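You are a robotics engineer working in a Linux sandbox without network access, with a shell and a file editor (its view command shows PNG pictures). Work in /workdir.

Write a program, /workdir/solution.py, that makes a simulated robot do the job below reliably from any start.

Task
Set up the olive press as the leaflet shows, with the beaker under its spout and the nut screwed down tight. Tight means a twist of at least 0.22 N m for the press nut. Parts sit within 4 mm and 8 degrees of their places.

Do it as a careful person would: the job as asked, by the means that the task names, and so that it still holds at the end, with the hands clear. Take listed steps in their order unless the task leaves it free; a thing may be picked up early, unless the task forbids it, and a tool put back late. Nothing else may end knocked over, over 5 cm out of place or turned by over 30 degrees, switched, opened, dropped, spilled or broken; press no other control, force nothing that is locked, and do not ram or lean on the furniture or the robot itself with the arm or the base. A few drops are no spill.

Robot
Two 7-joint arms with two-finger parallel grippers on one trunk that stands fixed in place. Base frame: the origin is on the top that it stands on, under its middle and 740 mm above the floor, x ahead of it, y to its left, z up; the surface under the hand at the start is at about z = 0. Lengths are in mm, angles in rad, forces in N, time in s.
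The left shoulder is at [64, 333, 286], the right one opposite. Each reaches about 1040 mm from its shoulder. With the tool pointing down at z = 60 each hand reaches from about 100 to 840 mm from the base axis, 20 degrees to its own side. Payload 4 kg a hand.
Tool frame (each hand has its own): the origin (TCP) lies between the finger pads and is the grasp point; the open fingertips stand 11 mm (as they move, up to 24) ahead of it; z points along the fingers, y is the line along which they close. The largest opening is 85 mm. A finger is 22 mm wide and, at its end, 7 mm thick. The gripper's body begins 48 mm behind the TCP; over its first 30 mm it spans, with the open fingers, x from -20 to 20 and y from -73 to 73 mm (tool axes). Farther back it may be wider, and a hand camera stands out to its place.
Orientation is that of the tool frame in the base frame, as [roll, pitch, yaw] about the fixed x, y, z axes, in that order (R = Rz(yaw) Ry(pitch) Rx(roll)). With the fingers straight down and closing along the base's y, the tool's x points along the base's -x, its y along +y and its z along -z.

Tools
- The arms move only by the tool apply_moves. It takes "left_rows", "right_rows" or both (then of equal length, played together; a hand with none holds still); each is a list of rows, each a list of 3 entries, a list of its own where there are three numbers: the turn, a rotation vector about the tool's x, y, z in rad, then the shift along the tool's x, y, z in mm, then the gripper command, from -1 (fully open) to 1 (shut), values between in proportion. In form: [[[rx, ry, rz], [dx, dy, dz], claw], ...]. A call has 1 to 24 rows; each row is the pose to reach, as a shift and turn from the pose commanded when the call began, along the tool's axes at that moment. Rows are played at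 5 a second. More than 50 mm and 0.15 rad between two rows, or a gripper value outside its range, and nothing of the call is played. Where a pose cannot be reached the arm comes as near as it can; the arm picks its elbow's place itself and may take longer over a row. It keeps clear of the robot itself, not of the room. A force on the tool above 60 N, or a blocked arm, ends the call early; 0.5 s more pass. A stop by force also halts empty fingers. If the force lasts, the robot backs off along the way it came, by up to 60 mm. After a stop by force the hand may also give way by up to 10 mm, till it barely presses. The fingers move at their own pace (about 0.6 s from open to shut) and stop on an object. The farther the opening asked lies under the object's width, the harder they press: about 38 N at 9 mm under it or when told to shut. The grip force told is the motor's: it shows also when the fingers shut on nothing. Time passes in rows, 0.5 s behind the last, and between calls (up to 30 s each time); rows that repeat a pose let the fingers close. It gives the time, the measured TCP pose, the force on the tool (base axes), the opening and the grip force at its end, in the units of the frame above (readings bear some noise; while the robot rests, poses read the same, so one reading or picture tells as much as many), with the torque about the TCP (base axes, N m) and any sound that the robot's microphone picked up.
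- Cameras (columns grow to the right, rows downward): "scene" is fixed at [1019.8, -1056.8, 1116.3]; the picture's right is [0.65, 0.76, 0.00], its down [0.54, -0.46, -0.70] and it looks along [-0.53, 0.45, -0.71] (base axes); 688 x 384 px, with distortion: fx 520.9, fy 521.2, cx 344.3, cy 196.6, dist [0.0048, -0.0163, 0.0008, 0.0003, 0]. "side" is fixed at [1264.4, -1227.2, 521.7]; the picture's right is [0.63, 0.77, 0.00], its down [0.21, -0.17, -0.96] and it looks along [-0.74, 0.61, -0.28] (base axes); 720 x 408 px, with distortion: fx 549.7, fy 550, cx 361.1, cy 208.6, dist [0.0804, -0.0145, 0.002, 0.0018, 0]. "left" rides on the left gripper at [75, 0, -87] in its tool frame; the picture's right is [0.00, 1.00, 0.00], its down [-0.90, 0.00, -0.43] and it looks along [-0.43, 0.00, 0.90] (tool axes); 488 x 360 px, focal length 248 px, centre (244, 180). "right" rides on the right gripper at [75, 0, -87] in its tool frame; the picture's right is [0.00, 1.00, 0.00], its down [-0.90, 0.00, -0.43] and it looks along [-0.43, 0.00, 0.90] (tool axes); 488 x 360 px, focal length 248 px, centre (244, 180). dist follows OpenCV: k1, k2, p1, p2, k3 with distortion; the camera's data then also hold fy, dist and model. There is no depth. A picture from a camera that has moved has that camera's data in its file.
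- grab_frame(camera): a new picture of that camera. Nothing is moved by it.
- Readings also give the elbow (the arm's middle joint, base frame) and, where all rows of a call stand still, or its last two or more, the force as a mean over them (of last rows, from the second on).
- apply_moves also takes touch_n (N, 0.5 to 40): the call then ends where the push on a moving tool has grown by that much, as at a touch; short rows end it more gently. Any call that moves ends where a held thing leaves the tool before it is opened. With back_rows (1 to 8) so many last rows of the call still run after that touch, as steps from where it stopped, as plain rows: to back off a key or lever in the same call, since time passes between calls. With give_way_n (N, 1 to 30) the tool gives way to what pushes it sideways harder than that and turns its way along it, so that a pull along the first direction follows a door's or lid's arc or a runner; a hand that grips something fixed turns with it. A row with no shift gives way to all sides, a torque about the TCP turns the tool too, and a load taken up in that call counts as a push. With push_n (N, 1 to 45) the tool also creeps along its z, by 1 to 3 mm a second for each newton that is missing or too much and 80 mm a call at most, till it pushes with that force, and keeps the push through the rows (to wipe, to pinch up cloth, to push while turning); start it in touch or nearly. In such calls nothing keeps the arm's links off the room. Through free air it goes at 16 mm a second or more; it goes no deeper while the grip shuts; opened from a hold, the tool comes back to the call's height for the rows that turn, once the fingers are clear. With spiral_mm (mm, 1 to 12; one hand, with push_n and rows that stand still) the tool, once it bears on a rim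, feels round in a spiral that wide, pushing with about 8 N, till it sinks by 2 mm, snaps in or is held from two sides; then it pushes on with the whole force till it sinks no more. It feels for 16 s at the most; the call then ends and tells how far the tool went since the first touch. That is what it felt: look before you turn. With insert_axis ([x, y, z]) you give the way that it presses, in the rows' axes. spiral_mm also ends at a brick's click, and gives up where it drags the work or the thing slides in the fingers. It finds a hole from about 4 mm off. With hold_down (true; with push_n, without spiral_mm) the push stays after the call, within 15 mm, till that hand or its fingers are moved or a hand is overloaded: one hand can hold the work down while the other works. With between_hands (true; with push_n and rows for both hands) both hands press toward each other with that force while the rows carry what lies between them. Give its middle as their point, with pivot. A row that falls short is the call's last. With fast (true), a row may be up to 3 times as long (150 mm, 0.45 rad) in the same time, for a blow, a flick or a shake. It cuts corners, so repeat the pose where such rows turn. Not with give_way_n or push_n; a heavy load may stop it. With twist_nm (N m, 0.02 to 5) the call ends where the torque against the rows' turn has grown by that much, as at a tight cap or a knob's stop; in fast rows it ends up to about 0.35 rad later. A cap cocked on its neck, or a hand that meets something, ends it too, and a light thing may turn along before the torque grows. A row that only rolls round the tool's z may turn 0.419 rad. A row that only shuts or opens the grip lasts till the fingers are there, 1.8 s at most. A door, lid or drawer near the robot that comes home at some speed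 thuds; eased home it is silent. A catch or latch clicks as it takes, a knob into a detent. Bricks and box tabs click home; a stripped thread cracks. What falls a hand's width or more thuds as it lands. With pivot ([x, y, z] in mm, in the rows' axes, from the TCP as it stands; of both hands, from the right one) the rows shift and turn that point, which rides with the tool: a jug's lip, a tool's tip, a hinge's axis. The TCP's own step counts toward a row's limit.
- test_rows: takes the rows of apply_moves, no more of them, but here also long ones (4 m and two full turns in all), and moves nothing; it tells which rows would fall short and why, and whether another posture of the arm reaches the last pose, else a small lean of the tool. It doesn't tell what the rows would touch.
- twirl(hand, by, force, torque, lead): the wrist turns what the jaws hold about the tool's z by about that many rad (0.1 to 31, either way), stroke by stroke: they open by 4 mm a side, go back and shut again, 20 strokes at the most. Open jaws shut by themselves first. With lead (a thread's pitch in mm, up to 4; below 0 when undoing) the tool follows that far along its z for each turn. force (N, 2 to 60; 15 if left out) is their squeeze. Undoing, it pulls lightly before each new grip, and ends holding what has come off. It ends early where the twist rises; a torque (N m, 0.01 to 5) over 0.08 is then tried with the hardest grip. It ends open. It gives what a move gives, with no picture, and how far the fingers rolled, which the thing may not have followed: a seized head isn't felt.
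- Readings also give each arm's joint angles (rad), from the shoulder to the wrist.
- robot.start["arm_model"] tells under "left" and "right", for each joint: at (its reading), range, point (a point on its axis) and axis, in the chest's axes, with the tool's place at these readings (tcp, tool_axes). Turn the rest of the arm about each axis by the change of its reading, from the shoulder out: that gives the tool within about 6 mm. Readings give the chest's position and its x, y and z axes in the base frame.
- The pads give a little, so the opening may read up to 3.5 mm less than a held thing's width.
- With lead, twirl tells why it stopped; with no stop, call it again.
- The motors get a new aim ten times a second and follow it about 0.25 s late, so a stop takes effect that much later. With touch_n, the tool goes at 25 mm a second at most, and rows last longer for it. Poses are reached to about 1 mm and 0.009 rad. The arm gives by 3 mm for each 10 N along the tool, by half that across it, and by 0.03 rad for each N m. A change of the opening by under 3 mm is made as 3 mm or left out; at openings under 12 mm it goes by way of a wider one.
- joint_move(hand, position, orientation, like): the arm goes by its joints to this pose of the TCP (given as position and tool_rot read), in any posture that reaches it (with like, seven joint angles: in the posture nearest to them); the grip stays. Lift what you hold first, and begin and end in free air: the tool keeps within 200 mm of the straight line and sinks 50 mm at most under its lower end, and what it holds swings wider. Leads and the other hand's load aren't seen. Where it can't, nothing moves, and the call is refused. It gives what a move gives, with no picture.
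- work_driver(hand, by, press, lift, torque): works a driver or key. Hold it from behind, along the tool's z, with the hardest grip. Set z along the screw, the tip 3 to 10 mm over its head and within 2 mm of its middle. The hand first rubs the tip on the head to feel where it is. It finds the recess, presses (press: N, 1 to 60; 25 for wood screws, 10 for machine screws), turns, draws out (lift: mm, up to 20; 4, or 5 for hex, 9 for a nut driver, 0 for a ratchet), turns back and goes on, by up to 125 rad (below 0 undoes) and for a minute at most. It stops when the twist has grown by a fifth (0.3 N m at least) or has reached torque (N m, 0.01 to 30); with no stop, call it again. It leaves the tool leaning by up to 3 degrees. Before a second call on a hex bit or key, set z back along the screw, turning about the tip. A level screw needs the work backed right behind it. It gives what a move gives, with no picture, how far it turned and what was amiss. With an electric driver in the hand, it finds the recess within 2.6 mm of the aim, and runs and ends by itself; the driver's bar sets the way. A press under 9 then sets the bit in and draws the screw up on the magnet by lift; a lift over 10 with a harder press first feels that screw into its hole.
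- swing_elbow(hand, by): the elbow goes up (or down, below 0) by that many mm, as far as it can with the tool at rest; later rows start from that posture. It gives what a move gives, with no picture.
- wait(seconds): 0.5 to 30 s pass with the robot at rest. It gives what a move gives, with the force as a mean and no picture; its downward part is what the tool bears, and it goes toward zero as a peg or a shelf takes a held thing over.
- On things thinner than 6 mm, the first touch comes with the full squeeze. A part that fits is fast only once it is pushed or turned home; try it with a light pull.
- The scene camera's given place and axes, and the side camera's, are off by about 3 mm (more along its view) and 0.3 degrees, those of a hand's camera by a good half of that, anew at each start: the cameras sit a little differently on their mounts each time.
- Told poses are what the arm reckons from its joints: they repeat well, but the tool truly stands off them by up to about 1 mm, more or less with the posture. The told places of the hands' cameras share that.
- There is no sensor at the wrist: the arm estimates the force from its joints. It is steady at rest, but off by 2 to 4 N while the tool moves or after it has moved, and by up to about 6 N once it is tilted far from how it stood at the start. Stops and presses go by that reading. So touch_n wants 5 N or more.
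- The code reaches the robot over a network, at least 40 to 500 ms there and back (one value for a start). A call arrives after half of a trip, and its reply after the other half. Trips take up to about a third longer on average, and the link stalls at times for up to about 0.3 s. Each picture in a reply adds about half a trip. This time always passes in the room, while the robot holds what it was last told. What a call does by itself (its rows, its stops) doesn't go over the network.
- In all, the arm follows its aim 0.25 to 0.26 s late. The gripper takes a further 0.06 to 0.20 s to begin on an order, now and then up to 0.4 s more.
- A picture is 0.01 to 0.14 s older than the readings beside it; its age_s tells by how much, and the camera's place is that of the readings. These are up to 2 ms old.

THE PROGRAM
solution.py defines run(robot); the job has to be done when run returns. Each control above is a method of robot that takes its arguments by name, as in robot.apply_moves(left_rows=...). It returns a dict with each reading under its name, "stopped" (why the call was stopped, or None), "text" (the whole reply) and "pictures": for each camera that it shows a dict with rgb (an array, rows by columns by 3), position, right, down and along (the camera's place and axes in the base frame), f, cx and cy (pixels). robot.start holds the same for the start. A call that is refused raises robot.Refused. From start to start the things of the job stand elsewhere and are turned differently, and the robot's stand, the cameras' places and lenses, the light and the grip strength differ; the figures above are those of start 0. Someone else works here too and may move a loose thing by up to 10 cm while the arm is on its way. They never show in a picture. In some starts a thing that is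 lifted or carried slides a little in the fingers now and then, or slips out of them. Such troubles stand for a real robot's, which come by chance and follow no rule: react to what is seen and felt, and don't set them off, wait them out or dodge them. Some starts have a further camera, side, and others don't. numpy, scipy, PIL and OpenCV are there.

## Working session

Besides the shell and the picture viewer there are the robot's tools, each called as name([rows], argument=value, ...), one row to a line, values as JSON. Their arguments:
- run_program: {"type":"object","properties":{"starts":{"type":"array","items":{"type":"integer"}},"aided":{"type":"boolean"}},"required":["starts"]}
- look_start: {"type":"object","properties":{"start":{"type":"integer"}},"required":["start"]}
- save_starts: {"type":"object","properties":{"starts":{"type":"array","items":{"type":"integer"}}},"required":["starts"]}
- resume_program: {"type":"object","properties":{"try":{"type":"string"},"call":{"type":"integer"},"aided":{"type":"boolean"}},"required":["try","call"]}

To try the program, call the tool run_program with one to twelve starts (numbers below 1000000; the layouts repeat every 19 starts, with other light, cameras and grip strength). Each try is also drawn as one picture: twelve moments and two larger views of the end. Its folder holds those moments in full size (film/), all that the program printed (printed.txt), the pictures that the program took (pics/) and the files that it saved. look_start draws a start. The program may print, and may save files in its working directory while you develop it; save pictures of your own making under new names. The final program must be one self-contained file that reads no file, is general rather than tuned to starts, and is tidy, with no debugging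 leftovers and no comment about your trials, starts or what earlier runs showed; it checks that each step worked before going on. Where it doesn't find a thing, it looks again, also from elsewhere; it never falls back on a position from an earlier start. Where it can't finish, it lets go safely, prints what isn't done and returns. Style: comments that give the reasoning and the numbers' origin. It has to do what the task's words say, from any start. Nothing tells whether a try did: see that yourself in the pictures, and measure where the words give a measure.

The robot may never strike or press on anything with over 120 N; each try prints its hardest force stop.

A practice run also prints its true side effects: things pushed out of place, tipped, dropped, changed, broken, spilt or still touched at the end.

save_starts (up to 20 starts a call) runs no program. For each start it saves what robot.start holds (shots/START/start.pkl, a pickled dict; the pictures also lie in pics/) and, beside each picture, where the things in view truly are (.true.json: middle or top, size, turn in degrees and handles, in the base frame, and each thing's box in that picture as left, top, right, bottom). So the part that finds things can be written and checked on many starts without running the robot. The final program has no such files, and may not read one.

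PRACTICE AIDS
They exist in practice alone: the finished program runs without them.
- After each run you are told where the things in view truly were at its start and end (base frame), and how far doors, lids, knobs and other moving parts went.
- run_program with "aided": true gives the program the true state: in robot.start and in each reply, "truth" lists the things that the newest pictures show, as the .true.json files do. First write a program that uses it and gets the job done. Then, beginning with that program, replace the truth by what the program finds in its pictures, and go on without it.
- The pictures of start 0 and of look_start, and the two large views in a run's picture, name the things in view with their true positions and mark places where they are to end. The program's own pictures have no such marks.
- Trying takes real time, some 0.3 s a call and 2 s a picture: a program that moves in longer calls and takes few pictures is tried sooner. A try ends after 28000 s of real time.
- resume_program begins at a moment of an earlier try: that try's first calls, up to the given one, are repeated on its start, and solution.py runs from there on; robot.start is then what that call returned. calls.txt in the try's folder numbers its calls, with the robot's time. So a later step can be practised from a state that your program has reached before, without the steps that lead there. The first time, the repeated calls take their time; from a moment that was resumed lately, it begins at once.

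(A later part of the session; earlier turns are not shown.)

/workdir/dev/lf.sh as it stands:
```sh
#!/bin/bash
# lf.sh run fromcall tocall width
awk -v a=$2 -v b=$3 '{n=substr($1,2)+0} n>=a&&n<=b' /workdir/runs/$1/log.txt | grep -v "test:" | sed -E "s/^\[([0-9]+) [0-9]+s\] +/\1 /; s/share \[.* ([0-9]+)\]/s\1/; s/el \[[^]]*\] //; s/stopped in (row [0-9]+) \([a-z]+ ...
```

```bash
cd /workdir && sed -n 1,290p src/f_job.py
```

```text
# -------------------------------------------------------------------------------------------- job

# Seen from 400 mm, these points cover the table: each with the arm that looks at it.
SURVEY = [('left', 280, 120), ('left', 380, -80), ('left', 180, -80),
          ('right', 350, -420), ('right', 380, -680), ('right', 180, -680)]
PARKED = {'left': shift(350, 330, 400) @ pointing_down(0), 'right': shift(350, -740, 400) @ pointing_down(-55)}
HAND_POINTS = Mesh(hand_solids(hand_boxes(WIDEST)[[0, 2, 4, 6, 8, 9, 10]])).skin[::25]
MAT_ASIDE = 11.0    # so far off the middle a mat leaves room for a finger beside the spindle
NUT_SEAT = TRAY_FLOOR + 124     # the top of the thrust disc
CRANK = 36.0        # at this radius the shut fingers fit between the nut's hub and the balls of its bar
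TIGHT = 0.55        # N m: still over 0.22 if the force reads 4 N high and bears on the fingers' inner edge

# The leaflet's steps in their order: the parts, and their places over the middle of the tray's floor.
# The heights add up from the parts: mats 23, plates 12, blocks 24.
STEPS = [
    ('beaker', BEAKER, [shift(BEAKER_RING, 0, BOARD_TOP - TRAY_FLOOR)]),
    ('lower mat', MAT, [shift()]),
    ('upper mat', MAT, [shift(z=23)]),
    ('basket', BASKET, [turn('z', 180), shift()]),
    ('staples', STAPLE, [shift(0, y, LUG[2] - STAPLE_DEPTH) for y in (LUG[1], -LUG[1])]),
    ('half plates', PLATE, [shift(z=46) @ turn('z', angle) for angle in (180, 0)]),
    ('lower blocks', BLOCK, [shift(0, y, 58) for y in (31, -31)]),
    ('upper blocks', BLOCK, [turn('z', 90) @ shift(0, y, 82) for y in (31, -31)]),
    ('thrust disc', DISC, [shift(z=106)]),
    ('nut', NUT, [shift(z=SPINDLE_TOP - 6.5 - TRAY_FLOOR)])]     # the spindle's tip has no thread


@dataclass(eq=False)
class Place:
    step: int
    kind: Kind
    pose: np.ndarray
    thing: Thing = None     # what has been put there
    tries: int = 0

    @property
    def period(self):
        return 0 if self.kind is NUT else self.kind.period

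    @property
    def misfit(self):
        """By how much the worst point of the thing lies off."""
        relative = inv(self.pose) @ self.thing.pose
        yaw = bearing(relative[:, 0])
        spin = round(yaw / self.period) * self.period if self.period else yaw
        points = self.kind.mesh.points
        # Heights are measured less well, and what a part lies on sees to them. With a staple it is the
        # other way round: the lugs see to its place, and its head may lean as far as they let it.
        weights = {STAPLE: (0.6, 0.6, 0.9), BEAKER: (1, 1, 0.4)}.get(self.kind, (1, 1, 0.8))
        return norm((moved(relative @ turn('z', -spin), points) - points) * weights, axis=1).max()

    @property
    def filled(self):
        """4 mm are allowed, and a measurement from three sides errs by well under 1 mm."""
        return self.thing is not None and self.misfit < (3.5 if self.tries > 2 else 3)

    def receive(self, thing):
        self.thing, thing.loose = thing, False


class Job:
    def __init__(self, robot):
        self.robot, self.scene = robot, Scene()
        self.arms = {name: Arm(robot, name) for name in ('right', 'left')}
        self.arm = self.arms['right']   # the one at work
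        self.plan = None                # the carry under way
        self.misses = Counter()         # how often an arm has failed with a grasp
        self.fumbles = 0                # failed grasps in a row at a part that has fallen
        self.places = []
        self.headings = itertools.cycle((0, 35, -35))   # each new look gets past the fingers another way

    @property
    def press(self):
        return self.scene.all(PRESS)[0].pose

    # ---------------------------------------------------------------------------- getting about

    def route(self, arm, start, end, thing=None, held=None):
        """A part is carried low, so that it has not far to fall if it slips."""
        if thing is None:
            return arm.route(start, end, HAND_POINTS, self.scene.cloud()[::6], LOWEST)
        body = np.vstack([HAND_POINTS, moved(held, thing.kind.mesh.skin[::12])])
        return arm.route(start, end, body, self.scene.cloud(thing)[::6], 25)

    def park(self, arm):
        if apart(arm.pose, PARKED[arm.name])[0] > 20:
            arm.travel(self.route(arm, arm.pose, PARKED[arm.name]))

    def use(self, arm):
        """Only one arm at a time is over the parts."""
        for other in self.arms.values():
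            if other is not arm:
                self.park(other)
        self.arm = arm

    def reaches(self, arm, end, *onward):
        """Sets that arm to work, and tells whether it can get to end and along the legs after that."""
        self.use(arm)
        return arm.can_follow(self.route(arm, arm.pose, end), *onward)

    def withdraw(self):
        arm = self.arm
        above = self.route(arm, arm.pose, arm.pose)[0]
        if not arm.move([above], pace=15):      # close to the robot, the arm may not be let straight up
            arm.go([shift(15) @ above], pace=5, touch_n=2 * TOUCH)
        arm.grip(WIDEST)

    def view(self, name, point, distance, heading=0, lean=0):
        """A list with a picture of point, empty if that arm cannot get there. heading counts from its reach."""
        arm, point = self.arms[name], np.array(point, float)
        reach, cloud = turn('z', bearing(point - arm.shoulder)), self.scene.cloud()
        for outward in 0, 12, 24:   # close to its own base an arm has to look in from the side
            attitude = reach @ turn('y', outward) @ pointing_down(heading, lean)
            poses = (viewing(point, distance + back, attitude) for back in itertools.count(0, 20))
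            pose = next(pose for pose in poses if room(pose, WIDEST, cloud) > 15)
            if self.reaches(arm, pose):
                arm.travel(self.route(arm, arm.pose, pose))
                return [arm.picture()]
        return []

    # ---------------------------------------------------------------------------------- looking

    def prepare(self):
        """Finds the press, and learns from it and from the fingers how each camera sits."""
        for arm in self.arms.values():
            arm.grip(WIDEST)
            arm.mount = calibrate([arm.picture()])[0]
        for name, x, y in SURVEY[3:] + SURVEY[:3]:
            self.scene.discover(PRESS, self.view(name, (x, y, 0), 400))
            if not self.scene.lacks(PRESS):
                break
        else:
            raise Setback('the press was not found')
        press, = self.scene.all(PRESS)
        # Errors of the mount turn with the hand, so views from all round tell them from the press's.
        views = {'right': [(-120, 0), (0, 0), (120, 0)], 'left': [(130, -15), (0, 25), (-130, -15)]}
        for name, arm in self.arms.items():
            tray = moved(press.pose, np.array([20, 0, TRAY_FLOOR]))
            mount, seen, share = calibrate(sum((self.view(name, tray, 330, *view) for view in views[name]), []), press.pose)
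            if share < SURE:
                raise Setback(f'the {name} camera did not make out the press')
            if name == 'right':
                press.pose = shift(*seen[:2, 3]) @ turn('z', bearing(seen[:, 0]))
            arm.mount, arm.offset = mount, shift(*(press.pose - seen)[:3, 3])
            arm.pose = arm.offset @ arm.pose
        self.places = [Place(step, kind, press.pose @ shift(z=TRAY_FLOOR) @ pose)
                       for step, (_, kind, poses) in enumerate(STEPS) for pose in poses]
        pictures = []
        for _ in range(3):
            self.scene.things = [press]     # until the leaflet is known, its drawings may pass for parts
            pictures += self.survey()
            self.scene.review(pictures)
            if not any(map(self.scene.lacks, STOCK)):
                break

    def survey(self):
        """Pictures of the table, and one toward the back for the leaflet and what stands close before it."""
        heading = next(self.headings)
        pictures = sum((self.view(name, (x, y, 0), 400, heading) for name, x, y in SURVEY), [])
        return pictures + self.view('right', (100, -640, 80), 340, 75 + heading / 2, -15)

    def lacking(self):
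        return [kind for kind in STOCK if kind is not LEAFLET and self.scene.lacks(kind)]

    def surround(self, point, distance):
        """Pictures of point from three sides, by the other arm too if the one at work does not get there."""
        pictures, headings = [], next(self.headings) + np.array([-100, 0, 100])
        for name in sorted(self.arms, key=lambda name: name != self.arm.name):
            if len(pictures) < 2:
                pictures += sum((self.view(name, point, distance, heading) for heading in headings), [])
        return pictures

    def hunt(self, pictures):
        """Seeks the lacking parts: upright ones in these pictures, others with a close look at what may be one."""
        self.scene.review(pictures)
        for kind in self.lacking():
            for spot in self.scene.suspects(kind, pictures)[:3] if pictures and kind is not REST else []:
                closer = self.surround(spot, 150 + 1.3 * kind.mesh.radius)
                if closer and self.scene.identify(kind, spot, closer):
                    break

    def search(self):
        """Looks round where a lacking part was last, or else under the hand, and then all over the table."""
        spot = next((self.scene.last[kind] for kind in self.lacking() if kind in self.scene.last), self.arm.pose[:3, 3])
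        self.hunt(self.surround((*spot[:2], 30), 330))
        if self.lacking():
            self.hunt(self.survey())

    def inspect(self, place, pictures, fresh):
        """Measures the part at place, from two more sides if it seems amiss. Tells whether it is there."""
        thing, expected, spread = place.thing, place.thing.pose, [(1, 1, 0.4, 0.4, 0.4, 1), (5, 5, 2.5, 2.5, 2.5, 5)]
        thing.pose, share = self.scene.sight(thing, pictures, spread, 0.2 if fresh else 0.5, track)
        least = SURE if thing.kind is BASKET else PROVEN    # the basket's hoops hide some of its edges
        if share is None and not fresh or share and share > least and place.misfit < 2.2:
            return True
        thing.pose = expected
        pictures = sum((self.view('right', thing.middle, 300, heading) for heading in (-60, 60)), pictures)
        thing.pose, share = self.scene.sight(thing, pictures, spread, 0.2, track)
        if not share or share < least:
            print(f'Setback: the {thing.kind.name} is not where it was put.')
            self.scene.lose(thing)
            place.thing = None
        return place.thing is not None

    # ------------------------------------------------------------------------ picking and placing

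    def choose(self, things, goals):
        """The best plan that an arm can follow, if there is one."""
        if not goals or self.fumbles > 1 and things[0].astray:
            return None
        options = plans(self.scene, self.arms.values(), things, goals)
        for plan in sorted(options, key=lambda plan: 1.5 * self.misses[plan.arm, plan.grasp] - plan.merit)[:30]:
            carry = self.route(plan.arm, plan.pick, plan.place, plan.thing, inv(plan.pick) @ plan.thing.pose)
            if self.reaches(plan.arm, plan.pick, [shift(-4) @ pose for pose in carry]):     # 4 mm to spare from the robot
                return plan
        return None

    def sidestep(self, thing, pose):
        """The shift that takes a thing at pose out from under the spout, which overhangs the beaker by 13 mm."""
        under = thing.kind is BEAKER and apart(pose, self.press @ shift(BEAKER_RING, 0, BOARD_TOP))[0] < 30
        return shift(*22 * under * self.press[:3, 0])

    def take(self, plan):
        arm, thing = plan.arm, plan.thing
        arm.travel(self.route(arm, arm.pose, plan.clear(plan.pick))[:-1])
        planned, space = thing.pose, room(plan.pick, plan.opening, self.scene.cloud(thing))
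        self.scene.review([arm.picture()])
        if (thing not in self.scene.things or apart(thing.pose, planned)[0] > 6
                or room(plan.pick, plan.opening, self.scene.cloud(thing)) < min(space - 3, 1)):
            raise Setback(f'the {thing.kind.name} or something near it has been moved')
        self.plan, pick = plan, plan.pick
        arm.grip(plan.opening)
        ready = plan.clear(pick)
        arm.go([shift(z=arm.pose[2, 3] - ready[2, 3]) @ ready, ready, pick], pace=5, touch_n=TOUCH)
        arm.grip(0)
        if arm.opening < EMPTY or abs(arm.opening - plan.grasp.width) > 6:
            self.scene.lose(thing)
            raise Setback(f'the fingers did not close on the {thing.kind.name}')
        plan.origin, plan.held, self.fumbles = thing.pose @ plan.spin, inv(plan.grasp.tool), 0
        outside = self.sidestep(thing, plan.origin)
        arm.go([shift(z=3) @ pick, shift(z=3) @ outside @ pick, shift(z=30) @ outside @ pick], pace=6, touch_n=2 * TOUCH)

    def holding(self):
        return self.plan is not None and self.plan.held is not None and self.arm.opening > EMPTY

    def check_load(self):
        """Measures how the part sits in the fingers. Returns the tool pose that puts it at its goal."""
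        arm, plan, thing = self.arm, self.plan, self.plan.thing
        picture = arm.picture()
        if not self.holding():
            raise Setback(f'the {thing.kind.name} is not in the fingers')
        # One picture tells distance poorly, so the fit is left only the ways in which a part can move in
        # the fingers: it may sink, and it may swing between the pads by as much as it hangs beside them.
        pads = shift(*moved(arm.pose, np.array([0, 0, tip_ahead(arm.opening) - 8]))) @ turn('z', bearing(arm.pose[:, 1]))
        thing.pose = arm.pose @ plan.held
        swing = 1 + norm(thing.middle[:2] - pads[:2, 3]) / 6
        thing.pose, share = track(thing.kind.mesh, thing.pose, [picture],
                                  [(0.4, 0.4, 0.5, 0.7, 0.7, 0.7), (0.6, 0.4, 4, swing, 0.8 * swing, 3)],
                                  self.scene.others(thing), pads)
        if share < SURE:
            raise Setback(f'the {thing.kind.name} does not sit in the fingers as it should')
        plan.held = inv(arm.pose) @ thing.pose
        tool, cloud = plan.goal @ inv(plan.held), self.scene.cloud(thing)
        if room(tool, plan.grasp.release, cloud) < min(0, room(plan.place, plan.grasp.release, cloud) - 2):
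            raise Setback(f'the {thing.kind.name} has slid too far for the hand to get in with it')
        return tool

    def set_down(self):
        """Brings the part to its goal, with a look at it first, one high above that and one just before it lands."""
        arm, plan, thing = self.arm, self.plan, self.plan.thing
        self.check_load()
        outside = self.sidestep(thing, plan.goal)
        arm.travel(self.route(arm, arm.pose, outside @ plan.goal @ inv(plan.held), thing, plan.held)[:-1], pace=30)
        # If it catches, it is tried to either side along the pads, where its place is the least sure.
        for aside in 0, 2.5, -2.5:
            aside = shift(*aside * np.cross(arm.pose[:3, 1], [0, 0, 1]))
            tool = aside @ self.check_load()
            if arm.move([shift(z=arm.pose[2, 3] - tool[2, 3]) @ outside @ tool, shift(z=4) @ outside @ tool, shift(z=4) @ tool],
                        pace=4, touch_n=TOUCH):
                tool = aside @ self.check_load()
                arm.move([shift(z=0.5) @ tool], pace=1, touch_n=TOUCH)      # no push: under it the mats may skid
            if arm.pose[2, 3] < tool[2, 3] + 3.5 or not self.holding():
                return
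            arm.go([shift(z=8) @ arm.pose], pace=4)
        raise Setback(f'the {thing.kind.name} catches on something')

    def let_go(self, pose):
        """Leaves the part, which is taken to lie at pose."""
        arm, plan = self.arm, self.plan
```

```bash
cd /workdir && sed -n 290,570p src/f_job.py
```

```text
        arm, plan = self.arm, self.plan
        arm.grip(max(plan.grasp.release, arm.opening + 4))
        plan.thing.pose, self.plan = pose, None
        arm.move([plan.clear(arm.pose)], pace=5)
        self.withdraw()

    def put_aside(self, pose):
        """Lowers the part till it touches down at about pose, and leaves it there."""
        arm, plan, thing = self.arm, self.plan, self.plan.thing
        tool = pose @ inv(plan.held)
        if min(room(tool, plan.grasp.release, self.scene.cloud(thing)), arm.ease(tool)) < 0:
            tool = pose @ plan.grasp.tool   # it has slid too far in the fingers to make up for that
        outside = self.sidestep(thing, arm.pose @ plan.held)
        arm.move([outside @ arm.pose], pace=4, touch_n=TOUCH)
        arm.travel(self.route(arm, arm.pose, tool, thing, plan.held)[:-1], pace=30)
        arm.move([shift(z=-3) @ tool], pace=3, touch_n=TOUCH)
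        self.let_go(pose)

    def push(self, thing, gap, strokes):
        """Makes the best of the strokes (start, end, bonus) against thing. Tells whether an arm could."""
        cloud = self.scene.cloud(thing)
        cloud = cloud[norm(cloud[:, :2] - thing.middle[:2], axis=1) < 380]
        options = []
        for start, end, bonus in strokes:
            space = min(room(start, gap, cloud), room(end, gap, cloud), 4)
            for arm in self.arms.values() if space > -1 else []:
                ease = min(arm.ease(start), arm.ease(end), 15)
                options.append((space + ease / 3 + bonus + (arm is self.arm), arm, start, end))
        for _, arm, start, end in sorted(options, key=lambda option: -option[0])[:20]:
            if self.reaches(arm, start, [end]):
                break
        else:
            return False
        arm.travel(self.route(arm, arm.pose, start)[:-1])
        arm.grip(gap)
        arm.go([start], pace=5, touch_n=TOUCH)
        arm.move([end], pace=1.5, touch_n=12)
        arm.go([start, shift(z=30) @ start], pace=6)
        self.withdraw()
        return True

    def centre_mat(self, place):
        """Pushes the mat home with the edges of both fingers, which leave it no way to roll off."""
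        mat, gap = place.thing, 24
        way = (mat.pose - place.pose)[:3, 3]
        aside = shift(*place.pose[:3, 3]) @ turn('z', bearing(way))
        # The arm gives by 1 mm. At this height a leaning finger stays above the rim of the tray.
        rim = aside @ shift(np.sqrt(57 ** 2 - (gap / 2) ** 2) - 1, 0, 16)
        back = shift(*aside[:3, 0] * (norm(way[:2]) + 5))
        ends = [rim @ pointing_down(heading, lean) @ shift(11 if heading == 0 else -11, 0, -tip_ahead(gap))
                for heading, lean in ((0, 0), (0, -15), (180, 15), (180, 30))]
        pushed = self.push(mat, gap, [(back @ end, end, 0) for end in ends])
        mat.pose = place.pose if pushed else mat.pose
        return pushed

    def nudge(self, thing, spot):
        """Pushes a part that no grasp gets at by some 45 mm with the shut fingers, if it may be toward spot."""
        points, strokes = moved(thing.pose, thing.kind.mesh.skin), []
        wanted = bearing(spot[:3, 3] - thing.middle)
        for way, heading, lean in itertools.product(range(-90, 91, 30), (-90, 0, 90, 180), (-30, 0, 30)):
            frame = shift(*thing.middle) @ turn('z', wanted + way)
            start = pinch(frame @ shift(moved(inv(frame), points)[:, 0].min() - 15, 0, -2), heading, lean, 0).tool
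            if room(start, 0, points) > 1:
                strokes.append((start, shift(*50 * frame[:3, 0]) @ start, -abs(way) / 45))
        self.fumbles = 0
        if points[:, 2].min() < TRAY_FLOOR / 2:     # up in the press it would shove what has been built
            self.push(thing, 0, strokes)

    # ------------------------------------------------------------------------------------ steps

    def goals(self, place):
        """The poses at which a part for that place may be let go."""
        pose = place.pose
        if place.kind is STAPLE:    # its legs have under 2 mm of play in the lugs, so it goes where they are
            lugs = np.vstack([moved(half.pose, np.array([LUG, LUG * np.array([1, -1, 1])])) for half in self.scene.all(BASKET)])
            one, other = lugs[np.argsort(norm(lugs - pose[:3, 3], axis=1))[:2]]
            pose = shift(*(one + other)[:2] / 2, pose[2, 3]) @ turn('z', bearing(one - other))
        goals = alike(pose, place.period)
        if place.kind is MAT:       # it must clear the tray's two ribs, and leave the hand room behind it for the push
            away = pose[:3, 3] - self.arms['right'].shoulder
            return [goal @ shift(MAT_ASIDE) for goal in goals if abs(goal[:, 0] @ pose[:, 1]) < 0.3 and goal[:3, 0] @ away > 0]
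        if place.kind is NUT:       # the wrist has to have the first turn of it in hand
            return [goal for goal in goals if all(arm.posture(goal @ GRASPS[NUT][0].tool)[2] > 0 for arm in self.arms.values())]
        return goals

    def free_spots(self, thing):
        """Three bare spots of the table: toward the press, where both arms reach, but rather not beyond it."""
        spots = np.mgrid[240:420:20, -720:240:20].reshape(2, -1).T
        space = cdist(spots, self.scene.cloud(thing if thing.astray else None)[::6, :2]).min(1)
        halfway = (thing.pose + self.press)[:2, 3] / 2
        beyond = (spots[:, 1] > self.press[1, 3]) != (thing.middle[1] > self.press[1, 3])
        merits = np.minimum(space, thing.kind.mesh.radius + 50) - norm(spots - halfway, axis=1) / 12 - 25 * beyond
        for _ in range(3):
            best = spots[np.argmax(merits)]
            merits[norm(spots - best, axis=1) < 90] = -np.inf
            yield shift(*best)

    def layings(self, thing, spots, goals):
        """Sets of poses at which a part may be let go on the table, the most useful ones first."""
        kind = thing.kind
        rest = UPWARD if kind is STAPLE else shift()    # a staple is laid flat

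        def laid(spot, *attitudes):
            centred = [shift(*-moved(attitude, kind.mesh.middle)) @ attitude for attitude in attitudes]
            return [goal @ shift(z=-kind.mesh.foot(pose)) @ pose for goal in alike(spot, 30) for pose in centred]

        for spot in spots:
            yield [pose for pose in laid(spot, rest)
                   if not goals or any(plans(self.scene, self.arms.values(), [Thing(kind, pose)], goals))]
        # The hand turns a part by some 120 degrees at most. Let go on its edge, a flat part topples the
        # rest of the way, while a tall one that stands on its head has to be laid on its side first.
        for angle in (15, 30, 90) if kind in (BEAKER, BASKET) else (15, 30, 45, 60, 75):
            yield laid(spots[0], *(turn('y', angle) @ turn('z', spin) @ rest for spin in (0, 90, 180, 270)))
        yield laid(spots[0], thing.pose)

    def relocate(self, thing, goals=None):
        """Stands a part up on a bare spot, turned so that it can go on to the goals, or else just moves it."""
        spots = list(self.free_spots(thing))
        plan = next(filter(None, (self.choose([thing], poses) for poses in self.layings(thing, spots, goals))), None)
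        if plan:
            self.take(plan)
            self.put_aside(plan.goal)
        else:
            self.nudge(thing, spots[0])
        self.scene.lose(thing)
        self.search()

    def fill(self, place):
        """Brings a part to the place, or sets right the one that lies there."""
        strays = sorted((thing for thing in self.scene.things if thing.astray), key=lambda thing: -thing.middle[2])
        fitting = [thing for thing in strays if thing.kind is place.kind and not place.thing]
        middle = moved(place.pose, place.kind.mesh.middle)
        for thing in strays:
            if thing not in fitting and norm(thing.middle - middle) < thing.kind.mesh.radius + place.kind.mesh.radius:
                return self.relocate(thing)     # it is in the way
        if place.thing and place.kind is MAT and self.centre_mat(place):
            return None
        # One that has fallen goes first, as it may lie on the others.
        things = [place.thing] if place.thing else fitting[:1] or [thing for thing in self.scene.all(place.kind) if thing.loose]
        if not things:
            raise Setback(f'no {place.kind.name} is in sight')
        goals = self.goals(place)
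        plan = self.choose(things, goals)
        if not plan:
            return self.relocate(things[0], goals)
        self.take(plan)
        self.set_down()
        place.receive(plan.thing)
        pose = plan.goal
        if place.kind is NUT and self.holding():    # a part of a turn under a light push starts it on the thread
            self.arm.move([self.arm.pose @ turn('z', angle) for angle in (75, 150)], push_n=6)
            pose = shift(*pose[:3, 3]) @ turn('z', bearing((self.arm.pose @ plan.held)[:, 0]))
        self.let_go(pose)

    def free_hand(self, place=None):
        """Leaves the hand open and above the parts, whatever it was at. Tells whether a part has fallen."""
        plan = self.plan
        fell = plan is not None and plan.held is not None and not self.holding()
        if self.holding():
            self.misses[plan.arm, plan.grasp] += 1
            self.put_aside(plan.origin)
        elif fell:
            self.misses[plan.arm, plan.grasp] += 0.3    # it may have been chance
            self.arm.grip(plan.grasp.release)           # in case it still hangs on a finger
            last = plan.thing.pose = self.arm.pose @ plan.held
            if place and norm((last - place.pose)[:2, 3]) < 20:     # it may well have dropped into its place
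                place.receive(plan.thing)
                plan.thing.pose = shift(*last[:2, 3], place.pose[2, 3]) @ turn('z', bearing(last[:, 0]))
            else:
                self.scene.lose(plan.thing)
        elif plan:
            self.misses[plan.arm, plan.grasp] += 2
            if plan.thing.astray:       # perhaps it does not lie as it seemed to
                self.scene.lose(plan.thing)
                self.fumbles += 1
            self.arm.grip(max(plan.opening, self.arm.opening + 4))
            self.arm.move([plan.clear(self.arm.pose)], pace=5)
        self.plan = None
        self.withdraw()
        return fell

    def take_stock(self, place, amiss):
        """Sees what has come of a try at the place, and looks for whatever has gone astray."""
        fell = amiss and self.free_hand(place)
        for other in self.places:
            if other.thing not in self.scene.things:
                other.thing = None
        pictures = [self.arm.picture()]
        top = max((other.step for other in self.places if other.thing), default=0)
        for other in self.places:
            # A part that falls may knock the beaker or what lies uppermost in the press.
            if other.thing and (other.step == place.step or fell and other.step in (0, top)):
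                amiss |= not self.inspect(other, pictures, other is place or fell)
        if amiss:
            self.search()

    def attempt(self, action, *arguments):
        """Tells whether the action went through."""
        try:
            action(*arguments)
        except (Setback, self.robot.Refused) as setback:
            print(f'Setback: {setback}.')
            return False
        return True

    def assemble(self):
        """Works at the first place that is not seen to be filled, until there is none."""
        while place := next((place for place in self.places if not place.filled), None):
            if place.tries == 12:
                raise Setback(f'the {place.kind.name} could not be brought to its place')
            place.tries += 1
            amiss = not self.attempt(self.fill, place)
            if not (self.attempt(self.take_stock, place, amiss) or self.attempt(self.take_stock, place, True)):
                raise Setback('the hand cannot get clear')

    def tighten(self, nut):
        """Winds the nut down by its bar with the shut fingers, until it bears a twist of TIGHT."""
        arm, spindle = self.arms['right'], shift(*self.press[:2, 3], NUT_SEAT + 4 + tip_ahead(0))
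        attitude = pointing_down(bearing(spindle[:3, 3] - arm.shoulder))

        def at(angle):
            return spindle @ turn('z', angle) @ shift(CRANK) @ turn('z', -angle) @ attitude

        angle = bearing(nut.pose[:, 0]) + 90
        if not self.reaches(arm, at(angle), [at(angle - step) for step in range(30, 720, 30)]):
            raise Setback('the arm cannot go round the spindle')
        arm.travel(self.route(arm, arm.pose, at(angle))[:-1])
        arm.grip(0)
        arm.go([at(angle)], pace=4, touch_n=TOUCH)
        unloaded, twist = arm.force, 0
        for _ in range(4):
            # The thread's lead is 2 mm, so the 11 mm down to the disc take under six turns.
            if arm.move([at(angle - step) for step in np.arange(7.5, 7 * 360, 7.5)], pace=10, touch_n=12):
                break
            # A stop may be a false alarm. The arm gives 1 mm to 2 N, so a firm nut answers this with 25 N.
            angle = bearing((arm.pose - spindle)[:, 3])
            arm.move([at(angle - 12), at(angle - 24)], pace=2)
            arm.read(self.robot.wait(seconds=1))
            twist = np.cross((arm.pose - spindle)[:3, 3], arm.force - unloaded)[2] / 1000
            angle = bearing((arm.pose - spindle)[:, 3])
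            if twist > TIGHT:
                break
        arm.move([at(angle + 20), at(angle + 40)], pace=6)
        self.withdraw()
        # The fingers' edge met the bar some 25 degrees ahead of their middle.
        nut.pose = shift(*spindle[:2, 3], NUT_SEAT) @ turn('z', angle - 25)
        pictures = self.surround(nut.middle, 200)
        nut.pose, share = self.scene.sight(nut, pictures, [(0.5, 0.5, 0.5, 0.5, 0.5, 4), (0.5, 0.5, 5, 1, 1, 12)], 0.2, track)
        if twist < TIGHT or not share or share < SURE or nut.pose[2, 3] > NUT_SEAT + 3:
            raise Setback('the nut did not come down tight on the disc')

    def finish(self):
        self.free_hand()
        for arm in self.arms.values():
            self.park(arm)


def run(robot):
    job = Job(robot)
    try:
        job.prepare()
        job.assemble()
        job.inspect(job.places[0], [], True)    # the beaker has stood beside all that work
        job.assemble()
        job.tighten(*job.scene.all(NUT))
        print('The press is set up and its nut is tight.')
    except (Setback, robot.Refused) as setback:
        undone = [name for step, (name, _, poses) in enumerate(STEPS)
                  if sum(place.step == step and place.filled for place in job.places) < len(poses)]
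        print(f'Stopped: {setback}. Not done: {", ".join(undone + ["tightening"])}.')
    try:
        job.finish()
    except (Setback, robot.Refused) as setback:
        print(f'The arms are not parked: {setback}.')
```

```bash
cd /workdir && cat mk.py dev/hooks.py dev/st.py dev/lp.py dev/ed.py dev/res.sh dev/ls.sh dev/sc_cases.py dev/x_drop.py; ls dev runs
```

```text
import sys,glob
parts=sorted(glob.glob('/workdir/src/[a-z]_*.py'))
s=''.join(open(p).read() for p in parts)
for e in sys.argv[1:]: s+='\n\n'+open(e).read()
open('/workdir/solution.py','w').write(s.rstrip()+'\n')
# ---- development hooks
import pickle,time,traceback,sys as _sys
np.set_printoptions(suppress=True,precision=1,linewidth=200)
_log=open('log.txt','w');_jl=open('joints.txt','w');_n=[0];CALLS=[0];CLOCK=[0]
def log(*a): _print('[%d %.0fs]'%(CALLS[0],CLOCK[0]),*a,file=_log,flush=True)
_print=print
def print(*a): log('PRINT',*a);_print(*a)
def P6(T): u=unscrew(T);return np.r_[u[:3],np.degrees(u[3:])]
class Spy:
    def __init__(s,r): s.r=r;s.start=r.start;s.Refused=r.Refused
    def __getattr__(s,n):
        def f(**k):
            CALLS[0]+=1
            try: out=getattr(s.r,n)(**k)
            except s.r.Refused as e: log('REFUSED',n,str(e)[:200]);raise
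            CLOCK[0]=out.get('clock',CLOCK[0])
            if n=='test_rows' and 'fall short' in out['text']: log('  test:',out['text'][:260].replace('\n',' '))
            if n in('apply_moves','wait','swing_elbow','joint_move'):
                a='left' if 'left_rows' in k or k.get('hand')=='left' else 'right'
                _print(CALLS[0],n[:5],a[0],'%.1f'%CLOCK[0],np.round(out[a+'_position']).astype(int),np.round(np.degrees(out[a+'_joint angles'])).astype(int),np.round(out[a+'_elbow']).astype(int),file=_jl,flush=True)
                g={x:y for x,y in k.items() if not x.endswith('_rows')}
                snd=[l for l in out['text'].split('\n') if 'sound' in l.lower() or 'heard' in l.lower()]
                if out['stopped'] or snd or VERBOSE or out[a+'_elbow'][0]<-110 or out[a+'_joint angles'][5]<0:
                    log('   ',a[0],len(k.get(a+'_rows',[])),g or '',np.array(out[a+'_position']),'F',np.array(out[a+'_wrist_force']),'el',np.round(out[a+'_elbow']),'w',out[a+'_gripper_width'],out[a+'_grip_force'],(out['stopped'] or '')[:70],*snd)
            return out
        return f
VERBOSE=False
def overlay(p,items,name):
    im=cv2.resize(p.rgb[:,:,::-1],None,fx=2,fy=2,interpolation=cv2.INTER_CUBIC);im=((im/255.)**.75*255).astype(np.uint8).copy()
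    for mesh,T,others in items:
        e=inv(p.eye);pts,_=p.outline(mesh,e@T,[m.front(e@w) for m,w in others])
        for u,v in p.project(pts)[::2]: cv2.circle(im,(int((2*u+.5)*16),int((2*v+.5)*16)),12,(0,255,0),-1,cv2.LINE_AA,4)
    cv2.imwrite('o%03d_%s.jpg'%(CALLS[0],name.replace(' ','_')),im)
_pic=Arm.picture;LAST=[None]
def _picture(s):
    p=LAST[0]=_pic(s);pickle.dump(dict(tool=p.tool,mount=s.mount,opening=s.opening,f=p.focus,c=p.middle+.5,png=cv2.imencode('.png',p.rgb)[1]),open('p%03d.pkl'%CALLS[0],'wb'));return p
Arm.picture=_picture
_match=match
FITS=[]
def match(*a,**k): r=_match(*a,**k);FITS.append(r[1]);return r
def hook(cls,name,after):
    f=getattr(cls,name)
    def g(s,*a,**k):
        r=None
        try: r=f(s,*a,**k);return r
        finally:
            try: after(s,r,*a,**k)
            except Exception: log('HOOK',traceback.format_exc())
    setattr(cls,name,g)
def _ch(j,p,*a):
    if p is None: return
    c=j.scene.cloud(p.thing);log('plan',p.thing.kind.name,'' if tilt(p.thing.pose)<5 else 'FALLEN tilt%d w%d -> tilt%d'%(tilt(p.thing.pose),p.grasp.width,tilt(p.goal)),'' if p.goal[2,3]>50 else 'to %s'%p.goal[:2,3].round(),p.arm.name,'at',p.thing.pose[:3,3],'lean',round(np.degrees(np.arcsin(p.grasp.tool[2,0]))),'room %.1f/%.1f ease %d/%d'%(room(p.pick,p.opening,c),room(p.place,p.grasp.release,c),p.arm.ease(p.pick),p.arm.ease(p.place)))
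hook(Job,'choose',_ch)
def shares(): return np.round(100*np.array(FITS[-5:])).astype(int)
def _cl(j,r,*a,**k):
    p=j.plan
    log('  held',P6(p.held@p.grasp.tool),'share',shares(),'w',p.arm.opening);overlay(LAST[0],[(p.thing.kind.mesh,p.thing.pose,j.scene.others(p.thing))],'held')
hook(Job,'check_load',_cl)
def _in(j,r,pl,pics,fresh):
    t=pl.thing
    if t is None: log('  inspect LOST',shares());overlay(LAST[0],[],'insp');return
    log('  inspect',t.kind.name,'fresh' if fresh else 'other',P6(inv(j.press)@t.pose),'misfit %.1f'%pl.misfit,'share',shares(),'' if pics and LAST[0] is pics[0] else 'SECOND LOOK');overlay(LAST[0],[(t.kind.mesh,t.pose,j.scene.others(t))],'insp')
hook(Job,'inspect',_in)
_rev=Scene.review
def _review(s,P,*a,**k):
    b={t:t.pose for t in s.things};_rev(s,P,*a,**k)
    d=dict(gone=[(t.kind.name,b[t][:2,3].round().tolist()) for t in b if t not in s.things],new=[(kn(t.kind),t.pose[:3,3].round().tolist()) for t in s.things if t not in b],moved=[(t.kind.name,round(float(apart(t.pose,b[t])[0]),1)) for t in s.things if t in b and apart(t.pose,b[t])[0]>2.5],lacks=[k.name for k in STOCK if s.lacks(k)])
    if len(d['new'])>8: d['new']=len(d['new'])
    if any(d.values()): log('  review',len(P),{k:v for k,v in d.items() if v})
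    if len(P)==1: overlay(P[0],[(t.kind.mesh,t.pose,s.others(t)) for t in s.things],'rev')
Scene.review=_review
def save(j):
    i=_n[0];_n[0]+=1
    pickle.dump(dict(i=i,calls=CALLS[0],things=[(kn(t.kind),t.pose,t.loose) for t in j.scene.things],dropped=[k.name for k in j.scene.dropped],last={k.name:v for k,v in j.scene.last.items()},places=[j.scene.things.index(p.thing) if p.thing in j.scene.things else None for p in j.places],arm=j.arm.name,arms={n:(a.mount,a.offset,a.claw) for n,a in j.arms.items()}),open('state%02d.pkl'%i,'wb'));log('STATE',i)
def _pr(j,r): log('press',P6(j.press),[(a.offset[:3,3],P6(inv(MOUNT)@a.mount)) for a in j.arms.values()]);save(j)
hook(Job,'prepare',_pr)
hook(Job,'take_stock',lambda j,r,*a:save(j))
def _ti(j,r,nut): log('nut',P6(inv(j.press)@nut.pose),shares());overlay(LAST[0],[(nut.kind.mesh,nut.pose,[])],'nut')
hook(Job,'tighten',_ti)
_t0=Job.tighten
def _t1(j,nut):
    global VERBOSE
    VERBOSE=True
    try: _t0(j,nut)
    finally: VERBOSE=False
Job.tighten=_t1
KINDS={k.name:k for k in STOCK}
def kn(k): return k.name
hook(Scene,'suspects',lambda s,r,k,P:log('  suspects',k.name,len(P),[x.round().astype(int).tolist() for x in r]))
def _id(s,r,k,spot,P):
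    t=s.things[-1];log('  identify',k.name,len(P),spot.round(),r and (t.middle.round(),'tilt',round(tilt(t.pose))),'best shares',np.round(100*np.sort(TRACKS)[::-1][:4]).astype(int));TRACKS.clear()
    overlay(P[-1],[(k.mesh,t.pose,s.others(t))] if r else [],'ident')
hook(Scene,'identify',_id)
hook(Job,'nudge',lambda j,r,t,s:log('NUDGE',t.kind.name,t.middle.round(),s[:2,3],j.arm.name,j.arm.pose[:3,3]))
TRACKS=[];_track=track;_idn=Scene.identify
def track(*a,**k): r=_track(*a,**k);TRACKS.append(r[1]);return r
def _idn2(s,*a): TRACKS.clear();return _idn(s,*a)
Scene.identify=_idn2
def restore(j,d):
    j.scene.things=[Thing(KINDS[n],np.array(T),l) for n,T,l in d['things']];CALLS[0]=d['calls'];_n[0]=d['i']+1;j.arm=j.arms[d.get('arm','right')]
    for n,a in j.arms.items():
        a.mount,a.offset,a.claw=d['arms'][n];a.read(j.robot.start)
    j.scene.last={KINDS[n]:v for n,v in d.get('last',{}).items()};j.scene.dropped={KINDS[n] for n in d['dropped']};j.places=[Place(step,kind,j.press@shift(z=TRAY_FLOOR)@pose) for step,(_,kind,poses) in enumerate(STEPS) for pose in poses]
    for p,i in zip(j.places,d['places']): p.thing=None if i is None else j.scene.things[i]
_run=run
def run(robot):
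    if 'STATE' in globals(): Job.prepare=lambda j:restore(j,STATE)
    try: _run(Spy(robot))
    except Exception as e: log(traceback.format_exc());_print('CRASH',repr(e))
from t_plan import *
KN={k.name:k for k in STOCK}
def stjob(run,i):
    d=pickle.load(open(f'/workdir/runs/{run}/state{i:02d}.pkl','rb'))
    st=pickle.load(open(f'/workdir/shots/0/start.pkl','rb'));j=Job(types.SimpleNamespace(start=st))
    j.scene.things=[Thing(KN[n],np.array(T),l) for n,T,l in d['things']];j.scene.dropped={KN[n] for n in d['dropped']}
    j.places=[Place(step,kind,j.press@shift(z=TRAY_FLOOR)@pose) for step,(_,kind,poses) in enumerate(STEPS) for pose in poses]
    for p,i in zip(j.places,d['places']): p.thing=None if i is None else j.scene.things[i]
    return j
def pics(run,a,b): return [lp(run,n) for n in sorted(int(f.split('/p')[-1][:-4]) for f in glob.glob(f'/workdir/runs/{run}/p[0-9]*.pkl')) if a<=n<=b]
import sys;sys.path.insert(0,'/workdir')
import pickle,glob,numpy as np,cv2
from solution import *
np.set_printoptions(suppress=True,precision=1,linewidth=200)
def P6(T): u=unscrew(T);return np.r_[u[:3],np.degrees(u[3:])]
def lp(run,n):
    d=pickle.load(open(f'/workdir/runs/{run}/p{n:03d}.pkl','rb'))
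    return Picture(dict(rgb=cv2.imdecode(d['png'],1),f=d['f'],cx=d['c'][0],cy=d['c'][1]),d['tool'],d['mount'],d['opening'])
def ov(p,items,k=6,box=None,gam=.75):
    im=cv2.resize(p.rgb[:,:,::-1],None,fx=k,fy=k,interpolation=cv2.INTER_CUBIC);im=((im/255.)**gam*255).astype(np.uint8).copy()
    for mesh,T,*o in items:
        e=inv(p.eye);pts,_=p.outline(mesh,e@T,[m.front(e@w) for m,w in (o[0] if o else [])])
        for u,v in p.project(pts): cv2.circle(im,(int((k*(u+.5)-.5)*16),int((k*(v+.5)-.5)*16)),16 if k>2 else 10,(0,255,0),-1,cv2.LINE_AA,4)
    return im if box is None else im[box[1]*k:box[3]*k,box[0]*k:box[2]*k]
def mont(ims,cols,out='/workdir/v/a.png'):
    while len(ims)%cols: ims.append(0*ims[0])
    cv2.imwrite(out,np.vstack([np.hstack(ims[i:i+cols]) for i in range(0,len(ims),cols)]))
def sub(f,a,b,n=1):
    f='/workdir/'+f;s=open(f).read();assert s.count(a)>=1,(f,a);assert n==0 or s.count(a)==1,('many',a);open(f,'w').write(s.replace(a,b))
A,B,C,D,E,F=['src/'+x+'.py' for x in 'a_geom b_vision c_arm d_scene e_grasp f_job'.split()]
#!/bin/bash
# res.sh run stateNo lastStep [extra files]: dev build that resumes at that state and stops after that step
python3 dev/embed.py runs/$1/state$(printf %02d $2).pkl
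cat >> dev/x_state.py <<X
_restore=restore
def restore(j,d):
    _restore(j,d);j.places=[p for p in j.places if p.step<=$3]
if $3<9: Job.tighten=lambda j,n:None
X
shift 3; python3 mk.py dev/hooks.py "$@" dev/x_state.py
#!/bin/bash
# ls.sh run from to : the recovery events only
dev/lf.sh $1 $2 $3 ${4:-170} | grep -vE "^[0-9]+ ([rl] [0-9].*[0-9] *$|STATE|held|review . \{'moved|inspect .* other .* misfit [012]\.. s[89])"
from st import *
import re,os
def cases(kind='staple',tn='basket staple'):
    out=[]
    for d in sorted(glob.glob('runs/02[78]_*'))+['runs/031_start54','runs/030_start72']:
        run=d[5:];L=open(d+'/log.txt').read()
        st=[(int(a),int(b)) for a,b in re.findall(r'\[(\d+) \d+s\] STATE (\d+)',L)]
        ns=sorted(int(f.split('/p')[-1][:-4]) for f in glob.glob(d+'/p[0-9]*.pkl'));seen={}
        for m in re.finditer(r'\[(\d+) \d+s\]   suspects %s (\d+) (.*)'%kind,L):
            c,N=int(m[1]),int(m[2]);use=[n for n in ns if n<=c][-N:]
            if run=='031_start54': tr=[[259,-273,125]] if c<950 else [[266,-268,125]]
            elif run=='030_start72': tr=[[400,-500,7]]
            else:
                tr=[]
                for n in use:
                    f=d+'/t%03d.pkl'%n
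                    if os.path.exists(f): tr+=[t['centre'] for t in pickle.load(open(f,'rb')) if t['name']==tn and t.get('tilt',0)>20]
            if not tr or (run=='028_start72' and c>540) or (run=='028_start54' and c>470): continue
            key=(tuple(np.round(np.array(tr[0])/10)),N);seen[key]=seen.get(key,0)+1
            s=[s for cc,s in st if cc>=c]
            if seen[key]<=2 and s: out.append(dict(run=run,call=c,ns=use,truth=np.array(tr[0],float),state=s[0],old=[int(norm(np.array(x)-tr[0])) for x in eval(m[3])]))
    return out
def load(c,kind=STAPLE):
    j=stjob(c['run'],c['state']);sc=j.scene
    sc.things=[t for t in sc.things if not (t.kind is kind and norm(t.middle-c['truth'])<40)]
    return sc,[lp(c['run'],n) for n in c['ns']]
if __name__=='__main__':
    C=cases();pickle.dump(C,open('dev/sc.pkl','wb'))
    for i,c in enumerate(C): print(i,c['run'],c['call'],len(c['ns']),c['truth'],c['old'])
# ---- dev only: lets go of parts in mid-air to test the recovery
import random,zlib
_rng=random.Random(0);DROP_P=0.5;_dropped=Counter()
_sd=Job.set_down
def _set_down(j):
    arm,plan,thing=j.arm,j.plan,j.plan.thing
    _rng.seed(zlib.crc32(np.round(arm.pose,1).tobytes()))
    if _dropped[thing.kind]<1+(thing.kind is STAPLE) and _rng.random()<{STAPLE:.8,BASKET:.4}.get(thing.kind,.3):
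        _dropped[thing.kind]+=1
        poses=j.route(arm,arm.pose,j.sidestep(thing,plan.goal)@plan.goal@inv(plan.held),thing,plan.held)[:-1]
        k=int(len(poses)*_rng.random()**3)+1
        arm.travel(poses[:k],pace=30);w=arm.opening;arm.grip(min(w+14,WIDEST));arm.read(j.robot.wait(seconds=2));arm.grip(0)
        r=j.robot.wait(seconds=.5);arm.read(r)
        log('DROP',thing.kind.name,'at',(arm.pose@plan.held)[:3,3],k,'of',len(poses),'w',arm.opening)
        raise Setback('forced drop')
    _sd(j)
Job.set_down=_set_down
_TR={}
_g=Spy.__getattr__
def _ga(s,n):
    f=_g(s,n)
    def g(**k):
        out=f(**k)
        if n=='grab_frame' and 'truth' in out:
            pickle.dump(out['truth'],open('t%03d.pkl'%CALLS[0],'wb'))
            odd=[(t['name'],t['centre'],t['yaw'],t['tilt'],t['foot_top_z']) for t in out['truth'] if 'tilt' in t and t['tilt']>3 and 'leaflet' not in t['name'] and _JOB[0].plan is None]
            for o in odd:
                if str(o) not in _TR: _TR[str(o)]=1;log('  TRUTH odd',o)
        return out
    return g
Spy.__getattr__=_ga
_JOB=[None];_ji=Job.__init__
def _init(j,r): _JOB[0]=j;_ji(j,r)
Job.__init__=_init
_fill=Job.fill
def _fill2(j,place):
    if place.tries>7 or CALLS[0]>2300: raise RuntimeError('dev cap')
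    return _fill(j,place)
Job.fill=_fill2
dev:
base0.py
bundle.pkl
bundle.py
cam.py
cases.pkl
cases.py
colst.py
colv.py
crop.py
crops.py
det0.pkl
det8.pkl
det9.pkl
ed.py
embed.py
eng.py
fing.pkl
fing.py
fing2.py
h.py
h2.py
h3.py
hooks.py
leafm.py
lf.sh
lg.sh
log.txt
lp.py
ls.sh
meas.pkl
meas.py
mont.py
p7.png
p8.png
pressd.pkl
pressd.py
rect.py
res.sh
sc.pkl
sc_cases.py
showm.py
st.py
stats.py
t_cal.py
t_case.py
t_det.py
t_det2.py
t_e.py
t_fs.py
t_l71.py
t_m57.py
t_nut.py
t_plan.py
t_res.py
t_sc.py
t_scene.py
t_st.py
t_sv.py
t_un.py
t_wall.py
t_x.py
truth.py
x_collect.py
x_crank.py
x_drop.py
x_mat.py
x_nut.py
x_run.py
x_state.py
x_t.py
zoom.py

runs:
002_start0
003_start0
004_start0
006_start0
007_start1
007_start12
007_start13
007_start15
007_start18
007_start2
007_start4
007_start6
007_start8
007_start9
008_start0
009_start0
010_start0
011_start0
012_start0
013_start1
013_start2
013_start8
014_start1
015_start1
016_start1
017_start41
017_start43
018_start45
018_start48
019_start49
019_start50
019_start51
019_start52
019_start53
019_start54
020_start55
020_start56
020_start57
020_start58
020_start59
020_start60
020_start61
020_start63
021_start57
022_start57
023_start57
024_start64
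024_start65
024_start66
024_start67
024_start68
024_start69
024_start70
024_start71
025_start64
025_start65
025_start67
025_start68
025_start69
025_start70
025_start71
025_start72
026_start64
026_start65
026_start66
026_start67
026_start68
026_start69
026_start70
026_start71
027_start64
027_start65
027_start66
027_start67
027_start68
027_start69
027_start70
027_start71
028_start54
028_start55
028_start56
028_start57
028_start58
028_start59
028_start60
028_start72
029_start57
030_start72
031_start54
032_start73
032_start74
033_start75
033_start76
033_start77
033_start78
033_start79
033_start80
```

```bash
cd /workdir && dev/ls.sh 033_start76 0 700 | head -60; echo ------; dev/ls.sh 028_start58 700 900 | head -40
```

```text
109 review 7 {'new': 17}
109 press [244.6 -300.5 0. 0. 0. 0.1] [(array([0. , 0. , 1.7]), array([1.2, 0.3, 0.5, -0. , -0. , -0.1])), (array([-0.9, -0.9, 1.4]), array([0.2, 0.6, 1.1, -0. , -0.2, -0
110 plan beaker to [373. -300.] right at [156.7 -733.6 0. ] lean 0 room 20.0/19.6 ease 15/6
147 inspect beaker fresh [128.1 -0.1 17.9 -0. 1.3 -0.1] misfit 1.5 s86 
148 plan mat right at [419.8 -710.5 0.2] lean -30 room 19.3/3.4 ease 34/34
187 inspect mat fresh [10.3 2.6 77.1 0.2 0.2 15. ] misfit 10.8 s89 SECOND LOOK
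212 inspect mat fresh [0.8 0. 77. -0.1 0.1 0.1] misfit 1.6 s93 SECOND LOOK
213 plan mat right at [412.5 -501.6 0.1] lean -30 room 19.0/3.8 ease 44/36
252 inspect mat fresh [11.1 3.3 100.2 0.3 0.4 15.1] misfit 11.8 s88 SECOND LOOK
277 inspect mat fresh [1. 0.5 100. 0. -0.3 0.1] misfit 1.9 s87 SECOND LOOK
283 plan basket half left at [175.2 -89.7 0.2] lean 32 room 20.0/7.7 ease 20/30
309 inspect basket half fresh [0.8 0.4 75.3 -0. -0.2 179.6] misfit 1.5 s94 
315 plan basket half right at [210. -532.3 0.2] lean 20 room 20.0/8.4 ease 7/24
330 DROP basket half at [210.1 -533.5 32.3] 1 of 23 w 0.0
330 PRINT Setback: forced drop.
350 inspect beaker fresh [128. 0.2 18.2 -0. 1.3 -0.1] misfit 1.6 s84 SECOND LOOK
366 inspect basket half fresh [0.9 0.4 75.2 0. 0.2 179.6] misfit 1.7 s84 SECOND LOOK
388 review 3 {'lacks': ['basket half']}
388 suspects basket half 3 [[209, -514, 41]]
410 identify basket half 3 [209. -514. 41.] (array([208., -515., 41.]), 'tilt', 179) best shares [86 86 83 82]
411 plan basket half FALLEN tilt179 w26 -> tilt89 right at [246. -518.3 81.1] lean 30 room 13.9/20.0 ease 40/36
425 r 12 t9 [443.6 -705.1 64.9] F [-3. -1.1 0.3] w 25.5 21.7 STOP row 12 force
438 TRUTH odd ('basket half', [402.0, -641.0, 35.0], 119.0, 90, [0.0, 69.0])
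451 review 3 {'lacks': ['basket half']}
451 suspects basket half 3 [[396, -629, 38], [266, -403, 74]]
473 identify basket half 3 [396. -629. 38.] (array([401., -640., 34.]), 'tilt', 90) best shares [90 86 78 77]
475 inspect basket half other [0.9 0.4 75.2 0. 0.2 179.6] misfit 1.7 s75 
476 plan basket half FALLEN tilt89 w26 -> tilt0 to [367. -659.] right at [436.4 -620.9 72. ] lean 30 room 13.9/20.0 ease 26/40
499 r 11 t9 [410.9 -723. 66.9] F [-0.9 -1.8 1.8] w 26.1 21.7 STOP row 11 force
525 review 3 {'lacks': ['basket half']}
525 suspects basket half 3 [[400, -642, 44], [246, -383, 76]]
545 identify basket half 3 [400. -642. 44.] (array([400., -641., 41.]), 'tilt', 179) best shares [83 83 80 80]
547 inspect basket half other [0.9 0.4 75.2 0. 0.2 179.6] misfit 1.7 s26 
548 plan basket half FALLEN tilt179 w26 -> tilt89 right at [366.5 -659.8 80.2] lean -30 room 20.0/6.2 ease 37/31
574 TRUTH odd ('basket half', [400.0, -640.0, 35.0], 121.0, 90, [0.0, 69.0])
587 review 3 {'lacks': ['basket half']}
587 suspects basket half 3 [[394, -629, 38], [362, -294, 136]]
611 identify basket half 3 [394. -629. 38.] (array([400., -640., 34.]), 'tilt', 90) best shares [89 89 86 86]
613 inspect basket half other [0.9 0.4 75.2 0. 0.2 179.6] misfit 1.7 s76 
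614 plan basket half FALLEN tilt90 w26 -> tilt0 to [367. -659.] right at [434. -619.7 72.3] lean 30 room 18.0/20.0 ease 26/40
661 review 3 {'lacks': ['basket half']}
661 suspects basket half 3 [[399, -639, 41], [253, -399, 54]]
683 identify basket half 3 [399. -639. 41.] (array([400., -640., 41.]), 'tilt', 179) best shares [85 85 84 83]
686 plan basket half FALLEN tilt179 w26 -> tilt89 right at [366.9 -659. 80.2] lean -30 room 20.0/6.5 ease 37/31
 File "solution.py", line 1827, in run
 try: _run(Spy(robot))
 ~~~~^^^^^^^^^^^^
 File "solution.py", line 1705, in run
 job.assemble()
 ~~~~~~~~~~~~^^
 File "solution.py", line 1655, in assemble
 amiss = not self.attempt(self.fill, place)
 ~~~~~~~~~~~~^^^^^^^^^^^^^^^^^^
 File "solution.py", line 1643, in attempt
 action(*arguments)
 ~~~~~~^^^^^^^^^^^^
 File "solution.py", line 1867, in _fill2
 if place.tries>7 or CALLS[0]>2300: raise RuntimeError('dev cap')
 ^^^^^^^^^^^^^^^^^^^^^^^^^^^^^
RuntimeError: dev cap
------
700 review 7 {'lacks': ['basket half']}
700 suspects basket half 7 [[199, -442, 95]]
719 identify basket half 3 [199. -442. 95.] (array([179., -450., 51.]), 'tilt', 167) best shares [85 67 56 56]
720 plan basket half FALLEN tilt167 w26 -> tilt89 right at [146.7 -459.2 94.5] lean -30 room -1.5/20.0 ease 12/32
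725 PRINT Setback: the basket half or something near it has been moved.
754 plan basket half FALLEN tilt167 w26 -> tilt167 right at [146.8 -458.5 95. ] lean 0 room 3.8/20.0 ease 8/40
778 TRUTH odd ('basket half', [383.0, -625.0, 40.0], 82.0, 180, [0.0, 80.0])
791 review 3 {'new': [('basket half', [345.0, -620.0, 0.0])]}
794 plan basket half right at [345.1 -619.7 0.3] lean 20 room 20.0/8.2 ease 36/6
821 TRUTH odd ('basket half', [207.0, -300.0, 115.0], -90.0, 180, [75.0, 155.0])
821 inspect basket half fresh [-0. 0.5 75.5 -0.4 -0.1 -179.8] misfit 1.0 s79 
822 plan basket half right at [265.9 -545.3 1.1] lean 20 room 20.0/8.7 ease 11/24
854 inspect basket half fresh [0.9 0.6 75.4 -0. 0.1 -0.3] misfit 1.6 s91 
855 plan staple right at [302.2 -520.5 14.5] lean -15 room 9.1/2.8 ease 27/26
885 TRUTH odd ('basket staple', [244.0, -218.0, 139.0], -88.0, 6, [115.0, 164.0])
885 inspect staple fresh [-0.8 84.8 118.5 1.3 -1.9 -0.6] misfit 2.2 s91 
886 plan staple right at [291. -466.3 14.3] lean -15 room 9.4/3.0 ease 22/16
```

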